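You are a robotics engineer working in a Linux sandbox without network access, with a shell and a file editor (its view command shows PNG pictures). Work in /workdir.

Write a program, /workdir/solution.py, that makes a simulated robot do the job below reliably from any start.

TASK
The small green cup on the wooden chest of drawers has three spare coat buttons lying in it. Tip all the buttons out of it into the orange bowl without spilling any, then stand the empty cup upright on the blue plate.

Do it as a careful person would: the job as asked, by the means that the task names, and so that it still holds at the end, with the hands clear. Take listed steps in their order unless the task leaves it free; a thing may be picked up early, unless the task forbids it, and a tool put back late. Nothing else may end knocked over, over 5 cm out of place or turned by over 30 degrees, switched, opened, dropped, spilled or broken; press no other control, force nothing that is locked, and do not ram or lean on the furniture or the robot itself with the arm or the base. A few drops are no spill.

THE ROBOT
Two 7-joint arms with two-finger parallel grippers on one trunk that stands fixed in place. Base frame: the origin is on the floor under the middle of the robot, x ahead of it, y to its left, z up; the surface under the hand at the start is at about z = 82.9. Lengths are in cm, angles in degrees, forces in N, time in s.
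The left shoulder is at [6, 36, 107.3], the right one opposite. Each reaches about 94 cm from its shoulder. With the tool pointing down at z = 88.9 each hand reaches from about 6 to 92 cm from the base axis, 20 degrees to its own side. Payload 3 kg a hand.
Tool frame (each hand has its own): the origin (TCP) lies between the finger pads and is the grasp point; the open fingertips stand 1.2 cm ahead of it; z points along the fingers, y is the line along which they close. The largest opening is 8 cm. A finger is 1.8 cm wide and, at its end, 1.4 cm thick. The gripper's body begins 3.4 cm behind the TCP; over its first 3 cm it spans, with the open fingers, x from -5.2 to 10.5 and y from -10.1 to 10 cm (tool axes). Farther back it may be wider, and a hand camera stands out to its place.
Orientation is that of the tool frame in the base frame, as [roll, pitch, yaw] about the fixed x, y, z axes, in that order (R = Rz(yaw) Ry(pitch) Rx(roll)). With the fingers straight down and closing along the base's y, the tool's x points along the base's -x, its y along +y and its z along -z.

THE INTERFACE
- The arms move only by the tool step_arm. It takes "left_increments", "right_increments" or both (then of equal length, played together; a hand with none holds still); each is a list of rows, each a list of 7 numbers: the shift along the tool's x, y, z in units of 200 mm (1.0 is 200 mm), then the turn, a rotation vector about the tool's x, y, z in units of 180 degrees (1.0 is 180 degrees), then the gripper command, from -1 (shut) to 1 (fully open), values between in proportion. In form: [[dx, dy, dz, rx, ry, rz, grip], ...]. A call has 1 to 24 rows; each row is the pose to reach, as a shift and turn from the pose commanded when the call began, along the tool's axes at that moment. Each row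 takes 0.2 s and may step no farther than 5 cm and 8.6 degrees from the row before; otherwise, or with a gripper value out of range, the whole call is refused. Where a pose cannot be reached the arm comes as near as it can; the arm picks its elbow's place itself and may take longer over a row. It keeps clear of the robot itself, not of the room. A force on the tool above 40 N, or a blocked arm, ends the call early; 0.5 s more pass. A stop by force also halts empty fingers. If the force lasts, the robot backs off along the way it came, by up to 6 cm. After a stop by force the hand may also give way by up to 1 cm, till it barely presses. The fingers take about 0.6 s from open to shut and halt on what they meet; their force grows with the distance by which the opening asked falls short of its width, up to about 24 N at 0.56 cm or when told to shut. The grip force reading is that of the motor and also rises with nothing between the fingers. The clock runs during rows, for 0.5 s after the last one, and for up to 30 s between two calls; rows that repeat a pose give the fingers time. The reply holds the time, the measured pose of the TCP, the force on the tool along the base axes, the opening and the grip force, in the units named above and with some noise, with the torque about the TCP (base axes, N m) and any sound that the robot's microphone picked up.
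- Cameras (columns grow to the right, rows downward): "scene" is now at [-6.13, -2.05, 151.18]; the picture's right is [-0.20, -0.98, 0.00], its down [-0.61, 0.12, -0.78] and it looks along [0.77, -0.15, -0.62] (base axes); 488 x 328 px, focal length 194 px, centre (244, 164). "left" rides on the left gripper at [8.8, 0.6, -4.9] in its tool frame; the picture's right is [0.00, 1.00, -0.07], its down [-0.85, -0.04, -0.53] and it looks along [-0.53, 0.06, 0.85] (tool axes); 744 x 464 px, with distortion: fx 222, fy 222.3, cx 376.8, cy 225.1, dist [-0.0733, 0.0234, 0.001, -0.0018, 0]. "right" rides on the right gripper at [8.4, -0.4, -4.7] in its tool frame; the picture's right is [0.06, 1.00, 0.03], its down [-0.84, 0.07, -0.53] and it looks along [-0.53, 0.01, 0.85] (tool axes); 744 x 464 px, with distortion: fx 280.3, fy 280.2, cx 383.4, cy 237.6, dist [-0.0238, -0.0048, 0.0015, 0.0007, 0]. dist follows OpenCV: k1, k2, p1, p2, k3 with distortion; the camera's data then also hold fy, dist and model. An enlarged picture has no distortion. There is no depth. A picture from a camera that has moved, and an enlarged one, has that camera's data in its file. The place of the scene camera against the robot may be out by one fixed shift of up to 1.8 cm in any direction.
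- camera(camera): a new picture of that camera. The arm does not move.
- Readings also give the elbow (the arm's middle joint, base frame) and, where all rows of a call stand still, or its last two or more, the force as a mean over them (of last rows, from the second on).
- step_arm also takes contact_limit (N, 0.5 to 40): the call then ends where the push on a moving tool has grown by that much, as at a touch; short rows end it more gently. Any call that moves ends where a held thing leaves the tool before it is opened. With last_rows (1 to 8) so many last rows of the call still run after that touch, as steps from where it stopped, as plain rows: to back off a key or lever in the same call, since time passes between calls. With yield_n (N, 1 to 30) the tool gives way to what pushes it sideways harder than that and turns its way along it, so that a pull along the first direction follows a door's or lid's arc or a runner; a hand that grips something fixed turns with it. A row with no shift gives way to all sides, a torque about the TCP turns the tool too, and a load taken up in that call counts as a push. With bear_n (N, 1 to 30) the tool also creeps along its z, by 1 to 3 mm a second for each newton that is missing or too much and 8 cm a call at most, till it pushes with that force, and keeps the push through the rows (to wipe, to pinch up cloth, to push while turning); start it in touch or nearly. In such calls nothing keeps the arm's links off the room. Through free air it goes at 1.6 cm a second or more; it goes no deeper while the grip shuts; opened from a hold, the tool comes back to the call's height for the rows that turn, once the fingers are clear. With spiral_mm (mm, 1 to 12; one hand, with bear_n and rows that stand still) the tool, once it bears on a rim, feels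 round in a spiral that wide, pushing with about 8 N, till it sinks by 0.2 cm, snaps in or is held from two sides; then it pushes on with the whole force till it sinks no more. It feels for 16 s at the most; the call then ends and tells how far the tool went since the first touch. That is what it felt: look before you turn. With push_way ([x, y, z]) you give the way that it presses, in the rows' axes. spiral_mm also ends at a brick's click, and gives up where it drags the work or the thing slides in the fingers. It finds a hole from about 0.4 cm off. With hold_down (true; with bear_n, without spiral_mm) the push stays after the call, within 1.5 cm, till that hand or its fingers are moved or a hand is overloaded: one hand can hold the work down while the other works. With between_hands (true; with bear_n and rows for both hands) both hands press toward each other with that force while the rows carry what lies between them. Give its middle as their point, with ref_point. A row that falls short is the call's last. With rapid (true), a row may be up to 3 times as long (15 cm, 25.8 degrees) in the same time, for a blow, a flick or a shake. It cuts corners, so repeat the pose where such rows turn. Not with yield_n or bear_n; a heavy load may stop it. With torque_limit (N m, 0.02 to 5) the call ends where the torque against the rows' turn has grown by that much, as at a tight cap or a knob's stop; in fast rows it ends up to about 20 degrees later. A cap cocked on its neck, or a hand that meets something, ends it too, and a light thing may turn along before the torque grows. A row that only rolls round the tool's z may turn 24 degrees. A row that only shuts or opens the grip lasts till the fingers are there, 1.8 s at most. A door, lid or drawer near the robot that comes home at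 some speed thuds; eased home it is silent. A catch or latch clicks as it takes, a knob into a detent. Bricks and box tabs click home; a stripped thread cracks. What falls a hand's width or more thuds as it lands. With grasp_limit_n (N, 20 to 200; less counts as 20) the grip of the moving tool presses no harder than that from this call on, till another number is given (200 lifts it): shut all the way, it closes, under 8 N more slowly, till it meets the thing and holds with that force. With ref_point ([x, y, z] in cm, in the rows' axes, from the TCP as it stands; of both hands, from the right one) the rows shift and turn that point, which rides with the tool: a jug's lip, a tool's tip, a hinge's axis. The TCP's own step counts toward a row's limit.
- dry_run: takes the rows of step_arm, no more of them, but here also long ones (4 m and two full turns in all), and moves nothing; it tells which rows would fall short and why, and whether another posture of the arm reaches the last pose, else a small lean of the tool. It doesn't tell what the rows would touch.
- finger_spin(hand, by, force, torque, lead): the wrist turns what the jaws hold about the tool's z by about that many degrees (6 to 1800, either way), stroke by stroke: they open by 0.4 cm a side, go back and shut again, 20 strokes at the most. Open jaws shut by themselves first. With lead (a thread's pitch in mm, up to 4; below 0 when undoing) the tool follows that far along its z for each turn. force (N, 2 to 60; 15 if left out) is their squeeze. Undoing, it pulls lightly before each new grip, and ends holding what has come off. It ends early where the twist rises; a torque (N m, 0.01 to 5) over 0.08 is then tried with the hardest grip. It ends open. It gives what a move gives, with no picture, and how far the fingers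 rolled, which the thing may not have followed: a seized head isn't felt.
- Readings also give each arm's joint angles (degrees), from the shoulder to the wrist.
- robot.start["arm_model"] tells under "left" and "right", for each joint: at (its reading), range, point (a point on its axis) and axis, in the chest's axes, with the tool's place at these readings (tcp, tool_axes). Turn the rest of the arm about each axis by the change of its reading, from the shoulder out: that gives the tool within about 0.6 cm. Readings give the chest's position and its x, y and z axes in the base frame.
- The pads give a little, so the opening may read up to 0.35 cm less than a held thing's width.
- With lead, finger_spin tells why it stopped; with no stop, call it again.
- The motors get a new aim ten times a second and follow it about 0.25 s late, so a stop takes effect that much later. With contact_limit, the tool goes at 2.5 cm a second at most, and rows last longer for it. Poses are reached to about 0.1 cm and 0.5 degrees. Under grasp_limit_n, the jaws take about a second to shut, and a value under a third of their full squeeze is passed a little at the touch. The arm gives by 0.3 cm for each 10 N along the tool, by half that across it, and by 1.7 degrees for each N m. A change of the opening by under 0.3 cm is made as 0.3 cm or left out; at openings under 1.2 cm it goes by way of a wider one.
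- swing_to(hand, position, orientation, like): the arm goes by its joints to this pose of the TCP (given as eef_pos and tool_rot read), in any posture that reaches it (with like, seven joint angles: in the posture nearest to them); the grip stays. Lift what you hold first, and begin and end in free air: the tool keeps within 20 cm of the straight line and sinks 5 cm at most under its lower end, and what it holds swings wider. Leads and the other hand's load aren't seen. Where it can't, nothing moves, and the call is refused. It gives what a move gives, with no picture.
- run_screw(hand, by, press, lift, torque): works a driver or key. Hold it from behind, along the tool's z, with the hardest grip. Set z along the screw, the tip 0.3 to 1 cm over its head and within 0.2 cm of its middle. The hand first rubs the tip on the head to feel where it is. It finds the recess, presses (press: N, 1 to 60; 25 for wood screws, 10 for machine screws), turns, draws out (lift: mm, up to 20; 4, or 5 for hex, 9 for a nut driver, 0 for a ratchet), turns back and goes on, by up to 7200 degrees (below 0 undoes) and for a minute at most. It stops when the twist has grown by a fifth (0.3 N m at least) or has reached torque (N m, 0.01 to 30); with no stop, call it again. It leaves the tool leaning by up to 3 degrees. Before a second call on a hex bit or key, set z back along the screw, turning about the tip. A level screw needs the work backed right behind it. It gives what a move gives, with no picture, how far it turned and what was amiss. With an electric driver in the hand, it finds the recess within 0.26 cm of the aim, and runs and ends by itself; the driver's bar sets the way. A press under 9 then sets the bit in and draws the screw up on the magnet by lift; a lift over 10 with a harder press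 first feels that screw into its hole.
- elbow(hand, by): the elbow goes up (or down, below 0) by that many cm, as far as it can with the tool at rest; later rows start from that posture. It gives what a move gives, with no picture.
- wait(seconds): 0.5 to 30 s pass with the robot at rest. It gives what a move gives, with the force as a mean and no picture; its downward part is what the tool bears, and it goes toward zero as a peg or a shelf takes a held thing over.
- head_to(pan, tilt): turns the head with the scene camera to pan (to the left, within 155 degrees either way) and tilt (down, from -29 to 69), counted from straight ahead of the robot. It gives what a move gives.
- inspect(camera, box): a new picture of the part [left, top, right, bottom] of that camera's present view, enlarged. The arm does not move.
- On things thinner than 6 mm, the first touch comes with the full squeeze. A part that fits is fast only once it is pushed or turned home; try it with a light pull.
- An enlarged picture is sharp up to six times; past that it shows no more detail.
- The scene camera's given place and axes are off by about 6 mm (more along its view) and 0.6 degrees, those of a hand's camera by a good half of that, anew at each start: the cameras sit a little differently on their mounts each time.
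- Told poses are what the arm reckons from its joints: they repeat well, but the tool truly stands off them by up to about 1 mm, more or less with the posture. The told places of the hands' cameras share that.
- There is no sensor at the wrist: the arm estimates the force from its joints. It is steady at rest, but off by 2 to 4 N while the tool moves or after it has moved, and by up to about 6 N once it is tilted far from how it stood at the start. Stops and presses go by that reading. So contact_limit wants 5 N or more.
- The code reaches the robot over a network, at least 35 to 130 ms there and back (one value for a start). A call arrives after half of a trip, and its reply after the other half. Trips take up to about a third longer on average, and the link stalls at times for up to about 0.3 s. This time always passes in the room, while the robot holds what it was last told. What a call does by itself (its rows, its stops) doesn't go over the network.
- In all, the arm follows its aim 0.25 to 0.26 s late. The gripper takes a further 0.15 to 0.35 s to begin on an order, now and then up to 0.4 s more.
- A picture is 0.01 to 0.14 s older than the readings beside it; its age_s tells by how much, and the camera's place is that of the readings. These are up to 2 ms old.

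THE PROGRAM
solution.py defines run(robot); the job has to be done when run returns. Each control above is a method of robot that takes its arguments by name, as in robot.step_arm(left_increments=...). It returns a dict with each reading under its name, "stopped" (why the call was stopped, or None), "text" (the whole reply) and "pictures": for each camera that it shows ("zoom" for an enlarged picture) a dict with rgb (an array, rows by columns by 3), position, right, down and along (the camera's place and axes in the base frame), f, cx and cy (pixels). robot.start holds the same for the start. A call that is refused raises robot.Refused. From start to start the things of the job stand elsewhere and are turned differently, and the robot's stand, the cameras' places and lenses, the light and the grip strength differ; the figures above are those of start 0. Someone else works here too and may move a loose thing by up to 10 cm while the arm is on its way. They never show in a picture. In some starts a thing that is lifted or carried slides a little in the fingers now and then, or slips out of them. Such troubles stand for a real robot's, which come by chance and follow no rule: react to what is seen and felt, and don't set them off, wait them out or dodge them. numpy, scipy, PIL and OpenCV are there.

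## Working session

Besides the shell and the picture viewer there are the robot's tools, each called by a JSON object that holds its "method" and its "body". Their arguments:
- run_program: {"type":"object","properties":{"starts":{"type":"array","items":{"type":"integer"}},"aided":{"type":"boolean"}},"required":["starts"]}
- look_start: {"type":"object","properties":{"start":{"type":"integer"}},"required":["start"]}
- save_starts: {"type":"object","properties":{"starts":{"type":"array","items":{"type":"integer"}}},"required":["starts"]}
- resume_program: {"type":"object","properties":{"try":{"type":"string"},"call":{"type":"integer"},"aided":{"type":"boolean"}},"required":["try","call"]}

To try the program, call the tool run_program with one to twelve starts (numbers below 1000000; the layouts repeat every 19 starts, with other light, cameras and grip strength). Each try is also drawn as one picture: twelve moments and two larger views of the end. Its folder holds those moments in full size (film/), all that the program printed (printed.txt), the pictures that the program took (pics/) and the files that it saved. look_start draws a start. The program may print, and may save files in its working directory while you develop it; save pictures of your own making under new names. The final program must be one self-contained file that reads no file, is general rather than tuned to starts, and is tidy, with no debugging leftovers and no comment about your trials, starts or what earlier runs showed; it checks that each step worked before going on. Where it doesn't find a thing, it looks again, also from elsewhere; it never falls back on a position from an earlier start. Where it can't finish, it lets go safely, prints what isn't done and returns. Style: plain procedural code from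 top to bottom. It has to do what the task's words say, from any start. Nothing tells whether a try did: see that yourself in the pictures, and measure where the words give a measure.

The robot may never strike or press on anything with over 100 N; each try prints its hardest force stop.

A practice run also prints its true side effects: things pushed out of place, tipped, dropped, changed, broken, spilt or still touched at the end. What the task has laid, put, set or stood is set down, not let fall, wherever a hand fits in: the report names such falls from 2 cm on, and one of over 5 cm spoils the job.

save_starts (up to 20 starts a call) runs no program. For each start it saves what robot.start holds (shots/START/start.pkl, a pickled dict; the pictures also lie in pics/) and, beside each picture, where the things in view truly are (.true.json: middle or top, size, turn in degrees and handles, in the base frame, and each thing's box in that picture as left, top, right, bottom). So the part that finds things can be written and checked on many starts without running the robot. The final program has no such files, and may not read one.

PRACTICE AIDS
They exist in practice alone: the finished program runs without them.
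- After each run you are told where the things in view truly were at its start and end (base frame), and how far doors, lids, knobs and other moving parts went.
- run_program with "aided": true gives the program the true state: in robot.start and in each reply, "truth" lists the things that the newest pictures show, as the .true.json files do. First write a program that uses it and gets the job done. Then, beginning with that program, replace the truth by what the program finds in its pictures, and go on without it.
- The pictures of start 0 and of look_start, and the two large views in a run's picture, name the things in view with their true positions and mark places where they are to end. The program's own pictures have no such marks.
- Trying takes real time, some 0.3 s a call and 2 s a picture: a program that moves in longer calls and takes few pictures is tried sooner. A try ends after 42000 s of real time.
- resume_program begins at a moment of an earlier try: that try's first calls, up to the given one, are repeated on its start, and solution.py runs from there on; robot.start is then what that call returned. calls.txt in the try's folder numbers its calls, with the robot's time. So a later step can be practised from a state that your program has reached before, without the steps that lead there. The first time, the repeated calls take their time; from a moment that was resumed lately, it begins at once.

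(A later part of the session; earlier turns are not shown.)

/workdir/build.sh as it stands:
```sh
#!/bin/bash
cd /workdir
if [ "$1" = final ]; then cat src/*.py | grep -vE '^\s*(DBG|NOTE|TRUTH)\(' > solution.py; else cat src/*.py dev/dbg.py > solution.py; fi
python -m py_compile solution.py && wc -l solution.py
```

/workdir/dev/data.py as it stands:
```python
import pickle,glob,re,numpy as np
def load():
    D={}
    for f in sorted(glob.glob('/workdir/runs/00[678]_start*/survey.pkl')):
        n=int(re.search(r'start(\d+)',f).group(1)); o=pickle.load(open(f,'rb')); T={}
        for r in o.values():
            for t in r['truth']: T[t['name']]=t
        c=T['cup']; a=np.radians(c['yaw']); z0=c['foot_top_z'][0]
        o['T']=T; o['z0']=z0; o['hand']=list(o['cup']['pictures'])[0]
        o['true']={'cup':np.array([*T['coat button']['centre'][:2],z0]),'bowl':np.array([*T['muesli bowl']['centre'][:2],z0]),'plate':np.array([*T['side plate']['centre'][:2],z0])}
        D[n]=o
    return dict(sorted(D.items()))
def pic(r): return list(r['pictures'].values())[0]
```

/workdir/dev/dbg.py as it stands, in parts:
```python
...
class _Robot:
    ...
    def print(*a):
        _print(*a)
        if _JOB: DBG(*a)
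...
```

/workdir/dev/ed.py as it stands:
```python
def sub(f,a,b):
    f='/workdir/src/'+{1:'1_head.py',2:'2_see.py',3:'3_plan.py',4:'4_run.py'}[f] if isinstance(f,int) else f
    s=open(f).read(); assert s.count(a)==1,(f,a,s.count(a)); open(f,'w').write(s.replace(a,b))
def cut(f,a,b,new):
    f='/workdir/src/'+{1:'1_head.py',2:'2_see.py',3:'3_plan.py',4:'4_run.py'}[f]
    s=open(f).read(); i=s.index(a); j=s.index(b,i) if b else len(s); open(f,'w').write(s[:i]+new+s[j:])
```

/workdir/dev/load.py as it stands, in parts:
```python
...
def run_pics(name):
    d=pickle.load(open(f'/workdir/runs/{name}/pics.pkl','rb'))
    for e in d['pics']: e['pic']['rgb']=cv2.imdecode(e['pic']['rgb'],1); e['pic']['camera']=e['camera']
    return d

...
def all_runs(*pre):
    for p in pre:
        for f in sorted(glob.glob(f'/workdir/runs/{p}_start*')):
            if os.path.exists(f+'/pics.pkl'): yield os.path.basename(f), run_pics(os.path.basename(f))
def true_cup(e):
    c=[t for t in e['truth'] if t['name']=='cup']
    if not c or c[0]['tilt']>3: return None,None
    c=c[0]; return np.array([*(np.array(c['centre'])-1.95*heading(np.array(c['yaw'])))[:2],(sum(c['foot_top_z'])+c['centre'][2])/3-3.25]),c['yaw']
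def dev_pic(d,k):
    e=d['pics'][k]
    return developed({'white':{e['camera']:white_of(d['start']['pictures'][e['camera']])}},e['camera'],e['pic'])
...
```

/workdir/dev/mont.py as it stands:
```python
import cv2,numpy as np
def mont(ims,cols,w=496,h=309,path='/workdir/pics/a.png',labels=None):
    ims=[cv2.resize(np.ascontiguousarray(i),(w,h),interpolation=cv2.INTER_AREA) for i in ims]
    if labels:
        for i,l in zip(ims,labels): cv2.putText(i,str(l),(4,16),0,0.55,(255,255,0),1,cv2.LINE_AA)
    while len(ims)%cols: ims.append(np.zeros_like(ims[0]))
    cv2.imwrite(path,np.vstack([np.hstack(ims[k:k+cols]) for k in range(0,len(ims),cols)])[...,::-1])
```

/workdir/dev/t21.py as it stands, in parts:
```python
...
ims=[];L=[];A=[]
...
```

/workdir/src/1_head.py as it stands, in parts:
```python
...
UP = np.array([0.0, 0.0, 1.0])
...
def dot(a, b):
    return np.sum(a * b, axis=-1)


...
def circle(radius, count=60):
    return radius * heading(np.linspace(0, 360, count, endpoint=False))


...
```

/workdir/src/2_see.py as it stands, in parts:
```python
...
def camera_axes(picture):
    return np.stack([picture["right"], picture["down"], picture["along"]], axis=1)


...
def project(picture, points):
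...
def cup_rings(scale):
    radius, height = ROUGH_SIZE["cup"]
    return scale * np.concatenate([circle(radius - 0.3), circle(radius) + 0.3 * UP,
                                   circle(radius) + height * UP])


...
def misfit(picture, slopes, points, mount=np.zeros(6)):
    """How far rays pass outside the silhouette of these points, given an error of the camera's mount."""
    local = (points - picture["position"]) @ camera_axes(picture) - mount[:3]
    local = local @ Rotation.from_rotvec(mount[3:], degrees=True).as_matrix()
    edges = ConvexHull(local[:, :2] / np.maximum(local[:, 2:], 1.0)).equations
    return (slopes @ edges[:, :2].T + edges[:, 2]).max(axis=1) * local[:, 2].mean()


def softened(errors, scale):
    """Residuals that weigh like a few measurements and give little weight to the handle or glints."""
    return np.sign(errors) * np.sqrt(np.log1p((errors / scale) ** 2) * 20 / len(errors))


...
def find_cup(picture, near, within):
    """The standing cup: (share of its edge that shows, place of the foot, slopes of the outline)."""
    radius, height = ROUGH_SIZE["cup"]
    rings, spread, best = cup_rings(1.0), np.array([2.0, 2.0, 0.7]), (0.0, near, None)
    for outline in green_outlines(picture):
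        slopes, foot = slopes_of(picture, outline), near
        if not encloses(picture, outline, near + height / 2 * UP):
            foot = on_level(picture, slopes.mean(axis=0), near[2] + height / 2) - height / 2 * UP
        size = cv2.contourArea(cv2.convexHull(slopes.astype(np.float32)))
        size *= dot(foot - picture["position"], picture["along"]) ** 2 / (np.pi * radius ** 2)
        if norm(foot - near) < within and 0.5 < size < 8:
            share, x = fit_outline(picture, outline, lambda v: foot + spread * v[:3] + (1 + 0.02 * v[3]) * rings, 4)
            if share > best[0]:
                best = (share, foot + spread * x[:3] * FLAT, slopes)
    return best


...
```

```bash
cd /workdir/dev && ls; cat t24.py; echo -----; cat t25.py; nproc
```

```text
data.py
dbg.py
e1.py
e2.py
e3.py
e4.py
ed.py
fake.py
head.py
kin.py
lib.py
load.py
map.py
mont.py
plan_test.py
pt.sh
see.py
show.py
summ.py
t1.py
t10.py
t11.py
t12.py
t13.py
t14.py
t15.py
t16.py
t17.py
t18.py
t19.py
t2.py
t20.py
t21.py
t22.py
t23.py
t24.py
t25.py
t3.py
t4.py
t5.py
t6.py
t7.py
t8.py
t9.py
v1.py
from load import *
ZS,SS=map(float,sys.argv[1:3]); R={}; find_cup.__globals__.update(ZS=ZS,SS=SS)
for name,d in all_runs('014','015','016','020','021'):
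    for k,e in enumerate(d['pics']):
        kind='hover' if e['stack'][1]=='pick_up' and not e['job']['holder'] else 'over' if e['kind']=='inspect' and 'count_arrivals' not in e['stack'] and 'survey' in e['stack'] else 'far' if k<2 else None
        if not kind: continue
        c,_=true_cup(e)
        if c is None:
            if name=='020_start20' and kind=='over': R.setdefault('lying',[]).append([find_cup(dev_pic(d,k),e['job']['cup'],13)[0],0])
            continue
        share,foot,_=find_cup(dev_pic(d,k),e['job'].get('cup',np.r_[c[:2],83]),13)
        R.setdefault(kind,[]).append([share,norm((foot-c)[:2])])
for kind,r in R.items():
    r=np.array(r); print(ZS,SS,kind,len(r),'share',np.sort(r[:,0])[:8],'err',np.sort(r[:,1])[-6:])
c=np.array([82.2,11.5,81.55]); r=find_cup(file_dev('022_start5000','018_left'),c,13); print(r[0],r[1]-c)
-----
from load import *
R=[]
for n in range(int(sys.argv[1]),int(sys.argv[2])):
    st=pickle.load(open(f'/workdir/shots/{n}/start.pkl','rb')); T={}
    for cam in st['pictures']:
        for t in json.load(open(f'/workdir/shots/{n}/pics/000_{cam}.true.json'))['things']: T[t['name']]=t
    c,_=true_cup({'truth':list(T.values())}); true={'cup':c,'bowl':np.array(T['muesli bowl']['centre']),'plate':np.array(T['side plate']['centre'])}
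    P=[dict(dev0(st['pictures'][cam]),camera=cam) for cam in('left','right','scene')]
    err=[]; sh=[]
    for name in ROUGH_SIZE:
        p=locate(P,name,np.array([70,0,83.]),90); err.append(99 if p is None else norm((p-true[name])[:2]))
        sh.append([sight(q,name,np.r_[true[name][:2],83],6)[0] for q in P])
    col=[]
    for q in P[:2]:
        v,s=sample(q,q['green'],c+circle(2.2)+5*UP); col.append(np.percentile(v,80) if s.all() else np.nan)
        v,s=sample(q,q['red']+q['yellow'],true['plate']+circle(6)); col.append(np.median(v) if s.all() else np.nan)
    R.append([n,*err,*np.ravel(sh),*col])
np.save(f'/tmp/r{sys.argv[1]}.npy',np.array(R))
2
```

```bash
cd /workdir && cat runs/027_start5000/log.txt | cut -c1-260 | head -50; sed -n 150,200p runs/027_start6045/log.txt | cut -c1-260
```

```text
      pic 0 camera left ['find_things', 'survey']
      pic 1 camera right ['find_things', 'survey']
      pic 2 camera scene ['find_things', 'survey']
  cup sightings [(0.94, 0.05), (0.88, 1.21)]
      t 5.1 l [ 45.93  39.94 120.73] w 8.0 0.1 F [ 0.  -1.  -0.4] q [-10 -33  -1 132  14  75 -70] dq 2.0 
      t 8.2 r [ 77.63 -20.7  117.42] w 8.0 0.1 F [ 1.8  1.4 -0.2] q [ 15  26   3  72 -27  72 -85] dq 3.0 
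      t 9.5 r [ 81.65 -18.71 114.18] w 8.0 0.1 F [ 0.4  1.  -0.4] q [  18   34    1   66  -32   68 -107] dq 1.0 
      pic 3 camera right ['look_from_above', 'survey']
  dish plate 1.0 1.79
  cup sightings [(0.49, 1.13)]
      t 11.1 r [ 75.27   1.34 114.18] w 8.0 0.2 F [1.6 2.1 0. ] q [  34   38    0   60  -31   70 -108] dq 0.0 
      pic 4 camera right ['look_from_above', 'survey']
  dish bowl 1.0 1.6
  cup sightings [(0.95, 0.65)]
      t 14.3 r [ 45.95 -40.05 120.7 ] w 8.0 0.1 F [0.  2.3 0.2] q [ -9 -35  -1 135  11  70 -49] dq 1.0 
      t 16.9 l [ 78.06   9.48 113.34] w 8.0 0.1 F [-2.1 -0.7 -1.2] q [  25   29    1   75  -31   60 -112] dq 1.0 
      pic 5 camera left ['look_from_above', 'survey']
      pic 6 inspect left ['survey', 'attempt']
  cup sightings [(1.0, 0.51)]
  err survey cup [ 0.32  0.37 -0.84] 0.0 0.97 bowl [0.09 0.19] plate [ 0.06 -0.06]
plan left yaw -142.5 lean 43.0 direct True cost 10.27
      t 22.0 l [82.37 12.02 92.24] w 8.0 0.0 F [-1.8 -0.4 -0.7] q [ 14  44   2  84  58  30 -87] dq 2.0 
      pic 7 camera left ['pick_up', 'handle_cup']
  cup sightings [(0.78, 0.61)]
  err hover cup [0.04 0.36 0.09] 0.0 0.96 bowl [0.09 0.19] plate [ 0.06 -0.06]
      t 24.1 l [82.11 12.   91.97] w 8.0 0.1 F [-1.6 -0.4 -0.9] q [ 14  44   3  84  58  30 -88] dq 3.0 
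      t 27.5 l [82.06 11.96 87.08] w 8.0 0.0 F [ 0.7 -0.5 -1.4] q [ 12  49   5  82  60  27 -92] dq 5.0 
      t 29.2 l [82.06 11.95 87.08] w 6.32 26.2 F [ 0.6 -0.7 -1.2] q [ 12  49   5  82  60  27 -92] dq 5.0 
      pic 8 camera left ['pick_up', 'handle_cup']
held fit [(0.73, array([-0.05,  0.02, -0.4 ])), (0.71, array([-0.14, -0.04, -0.36])), (0.62, array([-0.18, -0.11, -0.35])), (0.56, array([-0.23, -0.14, -0.36]))]
      t 31.0 l [82.1  11.95 89.12] w 6.32 26.3 F [ 1.1 -1.8 -2.5] q [ 12  47   4  83  59  28 -90] dq 4.0 
      pic 9 camera left ['update_hold', 'check_hold']
held fit [(0.75, array([-0.17, -0.03,  0.07])), (0.71, array([-0.19, -0.07,  0.06])), (0.69, array([-0.2 , -0.12,  0.06])), (0.59, array([-0.2 , -0.18,  0.05]))]
  slide [-0.17 -0.03  0.07]
  err held [-0.05  0.23  0.02] hold [0.16 0.12 5.45] lean 43.0
  pour cost 4.19
      t 32.9 l [82.02 11.31 95.68] w 2.16 0.1 F [-0.2 -1.8 -0.8] q [ 14  41   2  85  55  31 -84] dq 2.0 stopped (left hand): the held thing left the tool; the commanded pose is now the measured one
Trouble: the cup is not between the fingers
      t 35.2 l [82.02 11.32 95.69] w 7.98 0.0 F [-0.1 -1.9 -0.7] q [ 14  41   2  85  55  31 -84] dq 2.0 
      t 38.1 l [ 45.97  40.08 121.69] w 7.98 0.2 F [ 1.1 -0.1 -1. ] q [-10 -33  -2 131  13  76 -68] dq 2.0 
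      pic 10 camera left ['find_things', 'survey']
      pic 11 camera right ['find_things', 'survey']
      pic 12 camera scene ['find_things', 'survey']
  cup sightings [(0.76, 0.2), (0.64, 1.64)]
      t 42.4 r [ 57.03 -33.81 118.92] w 8.0 0.0 F [ 1.5 -0.8 -0.7] q [  3 -16   0 121  -2  64 -67] dq 0.0 
      t 43.8 r [ 69.95 -26.63 116.77] w 8.0 0.0 F [1.2 0.7 0.2] q [  8   7   4 100 -18  60 -92] dq 4.0 
      t 45.5 r [ 81.84 -20.02 114.93] w 8.0 0.0 F [ 0.2  1.4 -1.1] q [  14   28    2   76  -29   56 -122] dq 2.0 
      pic 13 camera right ['look_from_above', 'survey']
  dish plate 1.0 0.45
  cup sightings [(0.0, 0.0)]
      pic 33 camera right ['pick_up', 'handle_cup']
  cup sightings [(0.99, 0.24)]
  err hover cup [ 0.48  0.52 -1.08] -2.0 0.96 bowl [-0.1   0.15] plate [0.2  0.33]
      t 128.6 r [73.37 10.97 90.25] w 7.99 0.1 F [ 2.4 -2.6  2. ] q [ 40  52   0  74 -67  41 -79] dq 0.0 
      t 132.0 r [73.3  11.11 86.46] w 7.99 0.0 F [ 0.  -0.8  2.7] q [ 40  56  -1  72 -68  40 -77] dq 1.0 stopped in row 14 (right hand): the force on the tool changed by as much as was asked; the commanded pose now lies on the row's line, as far along as the t
Trouble: the hand touched something on its way down to the cup
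      t 133.5 r [73.38 11.02 92.  ] w 7.99 0.0 F [ 1.4 -2.6  1.8] q [ 39  50   0  74 -66  42 -81] dq 0.0 
      t 136.7 r [ 46.01 -39.98 120.51] w 7.99 0.2 F [-0.2 -0.9  1.5] q [ -9 -35  -1 136  11  69 -50] dq 1.0 
      pic 34 camera left ['find_things', 'survey']
      pic 35 camera right ['find_things', 'survey']
      pic 36 camera scene ['find_things', 'survey']
  cup sightings [(0.95, 0.59), (1.0, 1.45)]
      t 141.2 r [ 83.29 -20.11 114.31] w 7.99 0.1 F [ 0.4 -0.8  0.2] q [  14   32    3   71  -29   57 -122] dq 3.0 
      pic 37 camera right ['look_from_above', 'survey']
  dish plate 1.0 0.81
  cup sightings [(0.98, 1.3)]
      t 142.7 r [ 77.77   0.95 114.2 ] w 7.99 0.0 F [ 0.9 -0.3  1.2] q [  31   37    1   63  -28   60 -124] dq 1.0 
      pic 38 camera right ['look_from_above', 'survey']
  dish bowl 0.96 1.77
  cup sightings [(0.8, 1.43)]
  bowl for count 0.96 [0. 0. 0.]
      pic 39 inspect right ['count_arrivals', 'survey']
  buttons 3
      t 145.8 r [ 45.98 -40.   120.89] w 7.99 0.1 F [0.4 0.1 1.9] q [ -9 -35  -1 135  11  70 -50] dq 1.0 
      t 148.2 l [ 70.24   8.18 113.58] w 7.99 0.1 F [ 0.4 -0.5 -0.2] q [ 29  21   2  85 -34  69 -93] dq 2.0 
      pic 40 camera left ['look_from_above', 'survey']
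      pic 41 inspect left ['survey', 'attempt']
  cup sightings [(1.0, 1.19)]
  err survey cup [ 0.37  0.44 -0.99] -2.0 0.96 bowl [-0.11  0.29] plate [0.18 0.33]
plan right yaw -225.0 lean -20.0 direct True cost 4.46
      t 153.0 l [ 46.03  39.98 120.6 ] w 7.99 0.0 F [ 0.6 -0.4 -0.2] q [-10 -33  -1 133  14  74 -69] dq 1.0 
      t 154.5 r [ 52.34 -28.15 113.9 ] w 7.99 0.1 F [ 0.5 -0.9  0.4] q [  8 -22   0 135   4  56 -60] dq 0.0 
      t 156.5 r [ 57.95 -17.85 107.74] w 7.99 0.1 F [-0.2 -0.5  0.3] q [ 14  -5   6 126  -3  48 -71] dq 6.0 
      t 157.8 r [ 63.6   -7.39 101.52] w 7.99 0.1 F [-1.  -1.9  0.7] q [ 27  14   1 111 -12  44 -84] dq 1.0 
      t 159.2 r [69.21  3.09 95.34] w 7.99 0.1 F [ 0.1 -0.3  2.5] q [  32   36    2   88  -19   47 -101] dq 2.0 
      t 160.8 r [73.36 10.93 90.67] w 7.99 0.1 F [ 0.3 -2.3  0.2] q [  37   56    1   59  -21   53 -119] dq 1.0 
      pic 42 camera right ['pick_up', 'handle_cup']
  cup sightings [(0.87, 0.93)]
  err hover cup [ 0.26  0.38 -0.73] 0.0 0.96 bowl [-0.11  0.29] plate [0.18 0.33]
      t 163.6 r [73.44 10.93 89.76] w 7.99 0.1 F [-0.3 -0.3  0.9] q [  36   57    2   60  -21   51 -120] dq 2.0 
      t 167.0 r [73.34 11.02 85.35] w 7.99 0.1 F [-1.  -1.5  1.1] q [  36   61    2   60  -22   48 -119] dq 2.0 stopped in row 14 (right hand): the force on the tool passed its limit at 40 N (the readings are from after the stop); the commanded pose is now the
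      t 168.9 r [73.36 10.97 85.39] w 6.12 28.0 F [ 0.  -2.4  1.1] q [  36   61    1   60  -22   48 -119] dq 2.0 
      pic 43 camera right ['pick_up', 'handle_cup']
held fit [(0.49, array([ 0.36, -0.02,  0.02])), (0.57, array([ 0.04,  0.22, -0.3 ])), (0.63, array([-0.14,  0.47, -0.4 ])), (0.54, array([-0.33,  0.67, -0.49]))]
      t 170.6 r [73.32 10.94 87.41] w 6.12 27.9 F [ 1.7 -1.2 -1.6] q [  36   59    2   60  -21   49 -120] dq 2.0 
      pic 44 camera right ['update_hold', 'check_hold']
held fit [(0.6, array([ 0.22, -0.21,  0.32])), (0.57, array([ 0.05, -0.15,  0.07])), (0.65, array([-0.02, -0.01, -0.07])), (0.63, array([-0.16,  0.14, -0.13]))]
  slide [-0.02 -0.01 -0.07]
  err held [ 0.24 -0.09 -0.26] hold [-0.07  0.07  4.12] lean -20.0
  stand cost 4.24
      t 171.9 r [73.32 10.91 94.81] w 6.12 27.8 F [ 1.6 -1.1 -1.9] q [  38   53    0   60  -18   55 -123] dq 0.0 
```

```bash
cd /workdir/dev && cat > t26.py <<'E'
from load import *
out=[]
for name,d in all_runs(*sys.argv[2:]):
    views=[]; n_over=0
    for k,e in enumerate(d['pics']):
        st=[s for s in e['stack'] if s[0]!='<']
        if not e['truth']: continue
        kind=None
        if 'find_things' in st and e['camera']!='scene':
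            if e['camera']=='left': views=[]; n_over=0
            kind,tol,least='far',4,.4
        elif st[1:3]==['look_from_above','survey']:
            n_over+=1
            if n_over<3: kind,tol,least='side',3,.5
        elif e['kind']=='inspect' and 'count_arrivals' not in st and 'survey' in st: kind,tol,least='over',2.5,.75
        elif st[1]=='pick_up' and not e['job']['holder']: kind,tol,least='hover',2,.4
        if not kind: continue
        c,_=true_cup(e)
        if c is None: continue
        p=dev_pic(d,k)
        share,foot,slopes=find_cup(p,c,13)
        if share>least and norm(foot-c)<tol:
            views.append((dict({a:p[a] for a in('position','right','down','along','f','camera')},kind=kind,k=k,share=share),slopes))
        if kind in('over','hover'): out.append((name,kind,c,list(views)))
pickle.dump(out,open(sys.argv[1],'wb')); print(len(out))
E
(python t26.py /tmp/v1.pkl 020 027 & python t26.py /tmp/v2.pkl 021 016 019; wait)
```

```text
108
138
```

```bash
cd /workdir/dev && cat > t27.py <<'E'
from load import *
D=pickle.load(open('/tmp/v1.pkl','rb'))+pickle.load(open('/tmp/v2.pkl','rb'))
def fit(views, foot, ss, sw, sw0, common):
    spread = np.r_[5, 5, 1.5, ss, np.full(12, 0.33), np.full(len(views),sw), common, common]
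    guess = np.r_[foot, 1.0, np.zeros(12), np.full(len(views),sw0),0,0]
    def residuals(x, softness):
        value = guess + x * spread
        mounts = {"left": value[4:10], "right": value[10:16]}
        points = cup_rings(value[3]) + value[:3]
        return np.concatenate([softened(misfit(p, slopes, points, mounts[p["camera"]])-(s+value[-1 if p['camera']=='left' else -2])*norm(foot+3*UP-p['position'])/p['f'], softness)
                               for (p, slopes),s in zip(views,value[16:])] + [x])
    x = np.zeros(len(guess))
    for softness in (0.3, 0.08):
        x = least_squares(residuals, x, args=(softness,), max_nfev=25).x
    value = guess + x * spread
    return value[:3], value[3], value[16:-2].mean()+value[-2:].mean()
for cfg in eval(sys.argv[1]):
    R={}
    for name,kind,c,views in D:
        f,s,w=fit(views,c+[0,0,0.0],*cfg)
        R.setdefault(kind,[]).append([norm((f-c)[:2]),(f-c)[2],(f-c)[2]+6.5*(s-1),s,w])
    for kind,r in R.items():
        r=np.array(r); print(cfg,kind,len(r),'mean',r.mean(0),'sd',r.std(0),'min',r.min(0),'max',r.max(0),flush=True)
E
export OMP_NUM_THREADS=1; (timeout 550 python t27.py "[(0.012,1e-4,0,1e-4),(0.012,0.7,0,1e-4)]" & timeout 550 python t27.py "[(0.004,1e-4,0,1e-4),(0.006,0.4,0,0.7)]"; wait)
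```

```text
Traceback (most recent call last):
  File "/workdir/dev/t27.py", line 23, in <module>
    r=np.array(r); print(cfg,kind,len(r),'mean',r.mean(0),'sd',r.std(0),'min',r.min(0),'max',r.max(0),flush=True)
                   ~~~~~^^^^^^^^^^^^^^^^^^^^^^^^^^^^^^^^^^^^^^^^^^^^^^^^^^^^^^^^^^^^^^^^^^^^^^^^^^^^^^^^^^^^^^^^^
TypeError: print() got an unexpected keyword argument 'flush'
Traceback (most recent call last):
  File "/workdir/dev/t27.py", line 23, in <module>
    r=np.array(r); print(cfg,kind,len(r),'mean',r.mean(0),'sd',r.std(0),'min',r.min(0),'max',r.max(0),flush=True)
                   ~~~~~^^^^^^^^^^^^^^^^^^^^^^^^^^^^^^^^^^^^^^^^^^^^^^^^^^^^^^^^^^^^^^^^^^^^^^^^^^^^^^^^^^^^^^^^^
TypeError: print() got an unexpected keyword argument 'flush'
```

```bash
cd /workdir/dev && sed -i 's/,flush=True//' t27.py; export OMP_NUM_THREADS=1; time (timeout 550 python -u t27.py "[(0.012,1e-4,0,1e-4),(0.012,0.7,0,1e-4)]" & timeout 550 python -u t27.py "[(0.004,1e-4,0,1e-4),(0.006,0.4,0,0.7)]"; wait)
```

```text
(0.012, 0.0001, 0, 0.0001) over 148 mean [ 0.32  0.05 -0.08  0.98 -0.  ] sd [0.18 0.5  0.53 0.02 0.  ] min [ 0.03 -1.33 -1.5   0.94 -0.  ] max [0.92 1.2  1.11 1.03 0.  ]
(0.012, 0.0001, 0, 0.0001) hover 98 mean [ 0.26  0.09 -0.02  0.98 -0.  ] sd [0.15 0.36 0.37 0.02 0.  ] min [ 0.01 -1.15 -1.47  0.95 -0.  ] max [0.74 0.84 0.7  1.02 0.  ]
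(0.004, 0.0001, 0, 0.0001) over 148 mean [ 0.41 -0.18 -0.2   1.   -0.  ] sd [0.25 0.64 0.65 0.   0.  ] min [ 0.01 -2.18 -2.26  0.99 -0.  ] max [1.41 1.09 1.08 1.01 0.  ]
(0.004, 0.0001, 0, 0.0001) hover 98 mean [ 0.29 -0.04 -0.06  1.   -0.  ] sd [0.17 0.4  0.4  0.   0.  ] min [ 0.03 -1.5  -1.56  0.99 -0.  ] max [0.86 0.7  0.69 1.01 0.  ]
(0.012, 0.7, 0, 0.0001) over 148 mean [ 0.27  0.07 -0.02  0.99 -0.4 ] sd [0.17 0.47 0.51 0.02 0.23] min [ 0.03 -1.43 -1.65  0.95 -1.07] max [0.83 1.01 0.95 1.02 0.22]
(0.012, 0.7, 0, 0.0001) hover 98 mean [ 0.23  0.08  0.01  0.99 -0.29] sd [0.13 0.3  0.34 0.02 0.21] min [ 0.02 -1.01 -1.3   0.96 -0.73] max [0.73 0.66 0.59 1.02 0.17]
(0.006, 0.4, 0, 0.7) over 148 mean [ 0.29  0.06  0.05  1.   -0.64] sd [0.19 0.53 0.55 0.   0.38] min [ 0.03 -1.39 -1.43  0.99 -1.56] max [1.02 1.13 1.12 1.01 0.51]
(0.006, 0.4, 0, 0.7) hover 98 mean [ 0.24  0.04  0.03  1.   -0.55] sd [0.15 0.37 0.38 0.   0.4 ] min [ 0.03 -1.31 -1.38  0.99 -1.5 ] max [0.79 0.69 0.72 1.01 0.3 ]
real	5m56.605s
user	11m32.604s
sys	0m3.906s
```

```bash
cd /workdir/dev && cat mont.py; cat > t28.py <<'E'
from load import *
d=run_pics('027_start6045'); ims=[]
for k in (16,17,19,20,23,24,42,7):
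    e=d['pics'][k]; p=dev_pic(d,k); c,_=true_cup(e)
    share,foot,slopes=find_cup(p,c,13)
    S=4
    im=cv2.resize(p['rgb'],None,fx=S,fy=S,interpolation=cv2.INTER_CUBIC)
    pts=p['position']+np.c_[slopes,np.ones(len(slopes))]@camera_axes(p).T
    for u in project(p,pts): cv2.circle(im,tuple(((u+.5)*S).astype(int)),1,(255,0,255),-1)
    cv2.polylines(im,[cv2.convexHull(((project(p,c+cup_rings(1))+.5)*S).astype(np.int32))],True,(255,255,255),1)
    u=((project(p,c+3*UP)+.5)*S).astype(int)+2000; h=int(6.5*S*p['f']/dot(c+3*UP-p['position'],p['along']))
    im=cv2.copyMakeBorder(im,2000,2000,2000,2000,0)[u[1]-h:u[1]+h,u[0]-h:u[0]+h]
    ims.append(cv2.resize(im,(400,400),interpolation=cv2.INTER_AREA)); print(k,e['camera'],p['position']-c,p['along'],share)
cv2.imwrite('/workdir/pics/a.png',np.vstack([np.hstack(ims[:4]),np.hstack(ims[4:])])[...,::-1])
E
python t28.py
```

```text
import cv2,numpy as np
def mont(ims,cols,w=496,h=309,path='/workdir/pics/a.png',labels=None):
    ims=[cv2.resize(np.ascontiguousarray(i),(w,h),interpolation=cv2.INTER_AREA) for i in ims]
    if labels:
        for i,l in zip(ims,labels): cv2.putText(i,str(l),(4,16),0,0.55,(255,255,0),1,cv2.LINE_AA)
    while len(ims)%cols: ims.append(np.zeros_like(ims[0]))
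    cv2.imwrite(path,np.vstack([np.hstack(ims[k:k+cols]) for k in range(0,len(ims),cols)])[...,::-1])
16 left [-32.58  38.21  42.39] [ 0.41 -0.67 -0.62] 0.9611650485436893
17 right [-34.7  -55.87  41.02] [ 0.61  0.46 -0.65] 1.0
19 right [ 13.44 -33.55  41.29] [-0.04  0.02 -1.  ] 0.6312056737588653
20 right [  8.47 -11.67  41.32] [-0.05  0.01 -1.  ] 0.746031746031746
23 left [ 1.06  1.26 41.35] [-0.09 -0.01 -1.  ] 1.0
24 right [ 1.93 -0.24 19.4 ] [ 0.26 -0.06 -0.96] 0.973421926910299
42 right [ 6.36 -1.34 16.5 ] [-0.25  0.05 -0.97] 0.7867036011080333
7 left [-4.58  9.75  7.53] [ 0.46 -0.87 -0.18] 0.7824675324675324
```

View /workdir/pics/a.png

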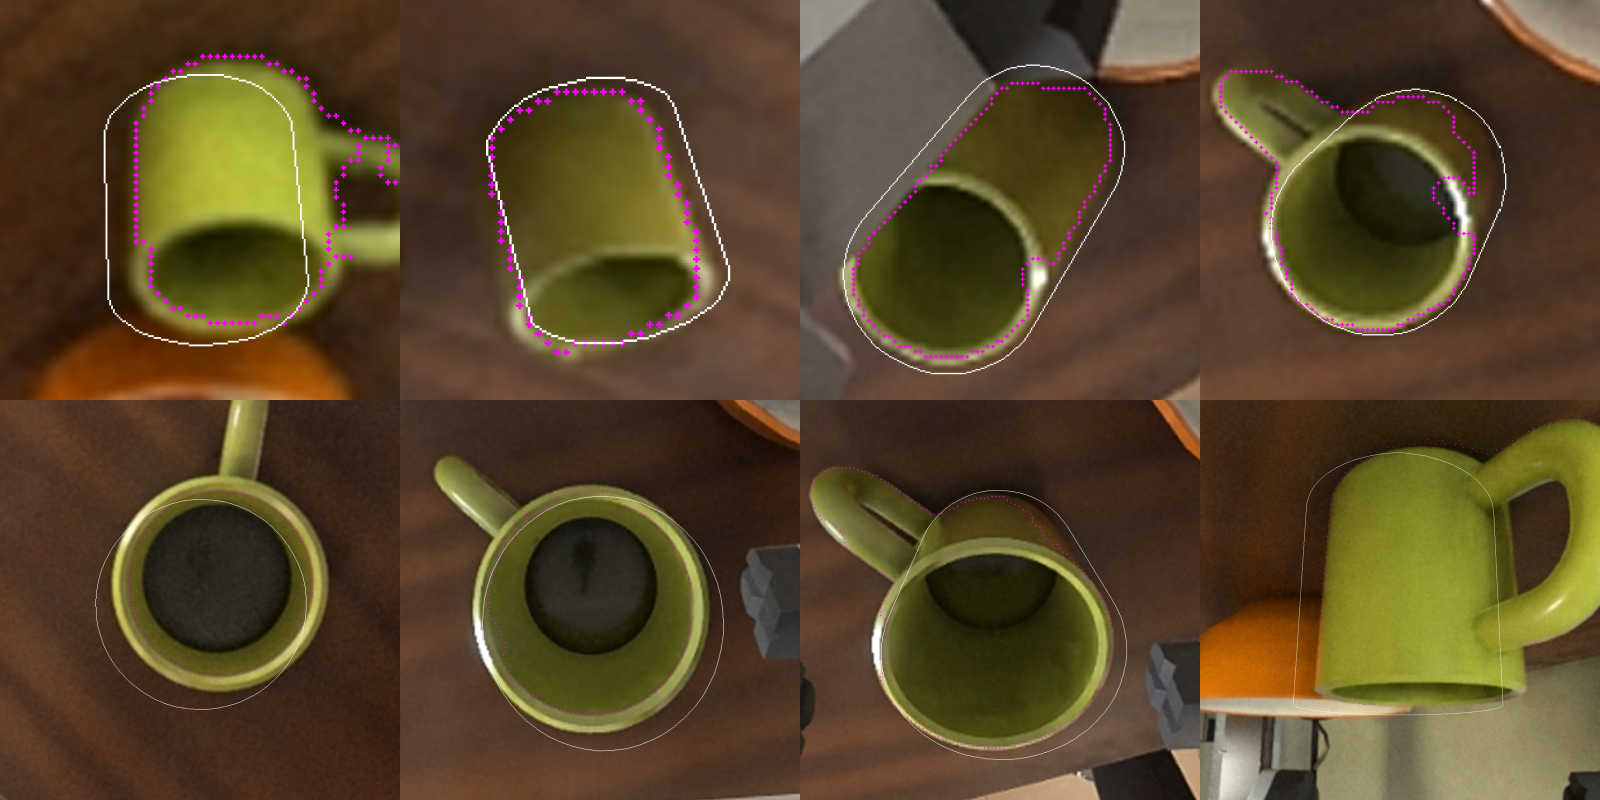

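```bash
cd /workdir/dev && python - <<'E'
from ed import *
sub(2,"            if share > best[0]:\n                best = (share, foot + spread","            if share > best[0] + 0.12:    # a later, tighter outline may be the rim's inner edge\n                best = (share, foot + spread")
E
export OMP_NUM_THREADS=1; (python t26.py /tmp/v1.pkl 020 027 & python t26.py /tmp/v2.pkl 021 016 019; wait)
```

```text
108
138
```

```bash
cd /workdir/dev && export OMP_NUM_THREADS=1; time (timeout 550 python -u t27.py "[(0.012,1e-4,0,1e-4),(0.012,1.5,0,1e-4)]" & timeout 550 python -u t27.py "[(0.012,0.7,0,1e-4)]"; wait)
```

```text
(0.012, 0.7, 0, 0.0001) over 148 mean [ 0.2   0.29  0.33  1.01 -0.11] sd [0.1  0.36 0.35 0.01 0.23] min [ 0.01 -0.55 -0.42  0.99 -0.57] max [0.57 1.17 1.13 1.02 0.58]
(0.012, 0.7, 0, 0.0001) hover 98 mean [0.19 0.13 0.18 1.01 0.02] sd [0.09 0.25 0.24 0.01 0.17] min [ 0.05 -0.46 -0.35  1.   -0.45] max [0.44 0.73 0.73 1.02 0.46]
(0.012, 0.0001, 0, 0.0001) over 148 mean [ 0.23  0.4   0.41  1.   -0.  ] sd [0.12 0.39 0.37 0.01 0.  ] min [ 0.03 -0.58 -0.39  0.97 -0.  ] max [0.64 1.2  1.18 1.04 0.  ]
(0.012, 0.0001, 0, 0.0001) hover 98 mean [ 0.19  0.15  0.2   1.01 -0.  ] sd [0.1  0.29 0.26 0.01 0.  ] min [ 0.03 -0.55 -0.46  0.98 -0.  ] max [0.5  0.92 0.87 1.04 0.  ]
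(0.012, 1.5, 0, 0.0001) over 148 mean [0.19 0.25 0.26 1.   0.04] sd [0.1  0.36 0.35 0.   0.4 ] min [ 0.02 -0.53 -0.51  1.   -0.74] max [0.53 1.11 1.09 1.01 1.06]
(0.012, 1.5, 0, 0.0001) hover 98 mean [0.19 0.14 0.16 1.   0.16] sd [0.09 0.25 0.24 0.   0.25] min [ 0.05 -0.41 -0.36  0.99 -0.4 ] max [0.48 0.79 0.77 1.01 0.78]
real	4m49.881s
user	7m8.718s
sys	0m2.337s
```

```bash
cd /workdir/dev && export OMP_NUM_THREADS=1; sed -i "s/all_runs('014','015','016','020','021')/all_runs('015','016','020','021','027')/" t24.py; time (timeout 570 python -u t24.py 0 0 & timeout 570 python t25.py 6000 6040; wait)
```

```text
0.0 0.0 far 120 share [0.63 0.68 0.77 0.78 0.8  0.8  0.8  0.82] err [1.82 1.86 1.89 1.94 2.34 2.43]
0.0 0.0 over 168 share [0.91 0.91 0.91 0.91 0.91 0.92 0.92 0.92] err [0.84 0.85 0.86 0.86 0.87 0.96]
0.0 0.0 hover 111 share [0.76 0.78 0.78 0.78 0.78 0.79 0.79 0.8 ] err [0.94 0.97 1.01 1.03 1.04 1.14]
0.0 0.0 lying 8 share [0.57 0.57 0.57 0.57 0.57 0.58 0.58 0.58] err [0. 0. 0. 0. 0. 0.]
0.6159754224270353 [-0.55  1.95  0.  ]
real	1m8.901s
user	1m50.150s
sys	0m3.641s
```

```bash
cd /workdir/dev && export OMP_NUM_THREADS=1; time (timeout 570 python t25.py 6040 6060 & timeout 570 python t25.py 6060 6080; wait); ls -l /tmp/r*.npy; python - <<'E'
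import numpy as np
np.set_printoptions(precision=2,suppress=True,linewidth=200)
R=np.concatenate([np.load(f'/tmp/r{n}.npy') for n in (6000,6040,6060)])
print(R.shape,R[:,1:4].max(0)); s=R[:,4:7].copy(); s[s<.6]=0; i=np.argsort(s.sum(1))[:8]; print(R[i][:,[0,1,4,5,6]])
E
```

```text
-rw-r--r-- 1 agent agent 5568 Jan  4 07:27 /tmp/r6000.npy
-rw-r--r-- 1 agent agent 2848 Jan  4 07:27 /tmp/r6040.npy
-rw-r--r-- 1 agent agent 2848 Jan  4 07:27 /tmp/r6060.npy
(80, 17) [1.9  2.06 2.16]
[[6020.      0.93    0.85    0.83    0.77]
 [6058.      1.58    0.86    0.85    0.78]
 [6064.      1.72    0.84    0.81    0.88]
 [6007.      0.6     0.89    0.81    0.86]
 [6076.      0.68    0.92    0.64    1.  ]
 [6045.      1.9     0.83    0.8     0.98]
 [6016.      0.76    0.87    0.88    0.86]
 [6004.      0.3     0.86    0.88    0.88]]
real	0m34.701s
user	1m4.989s
sys	0m2.392s
```

```bash
cd /workdir && ./build.sh
```

```text
1265 solution.py
```

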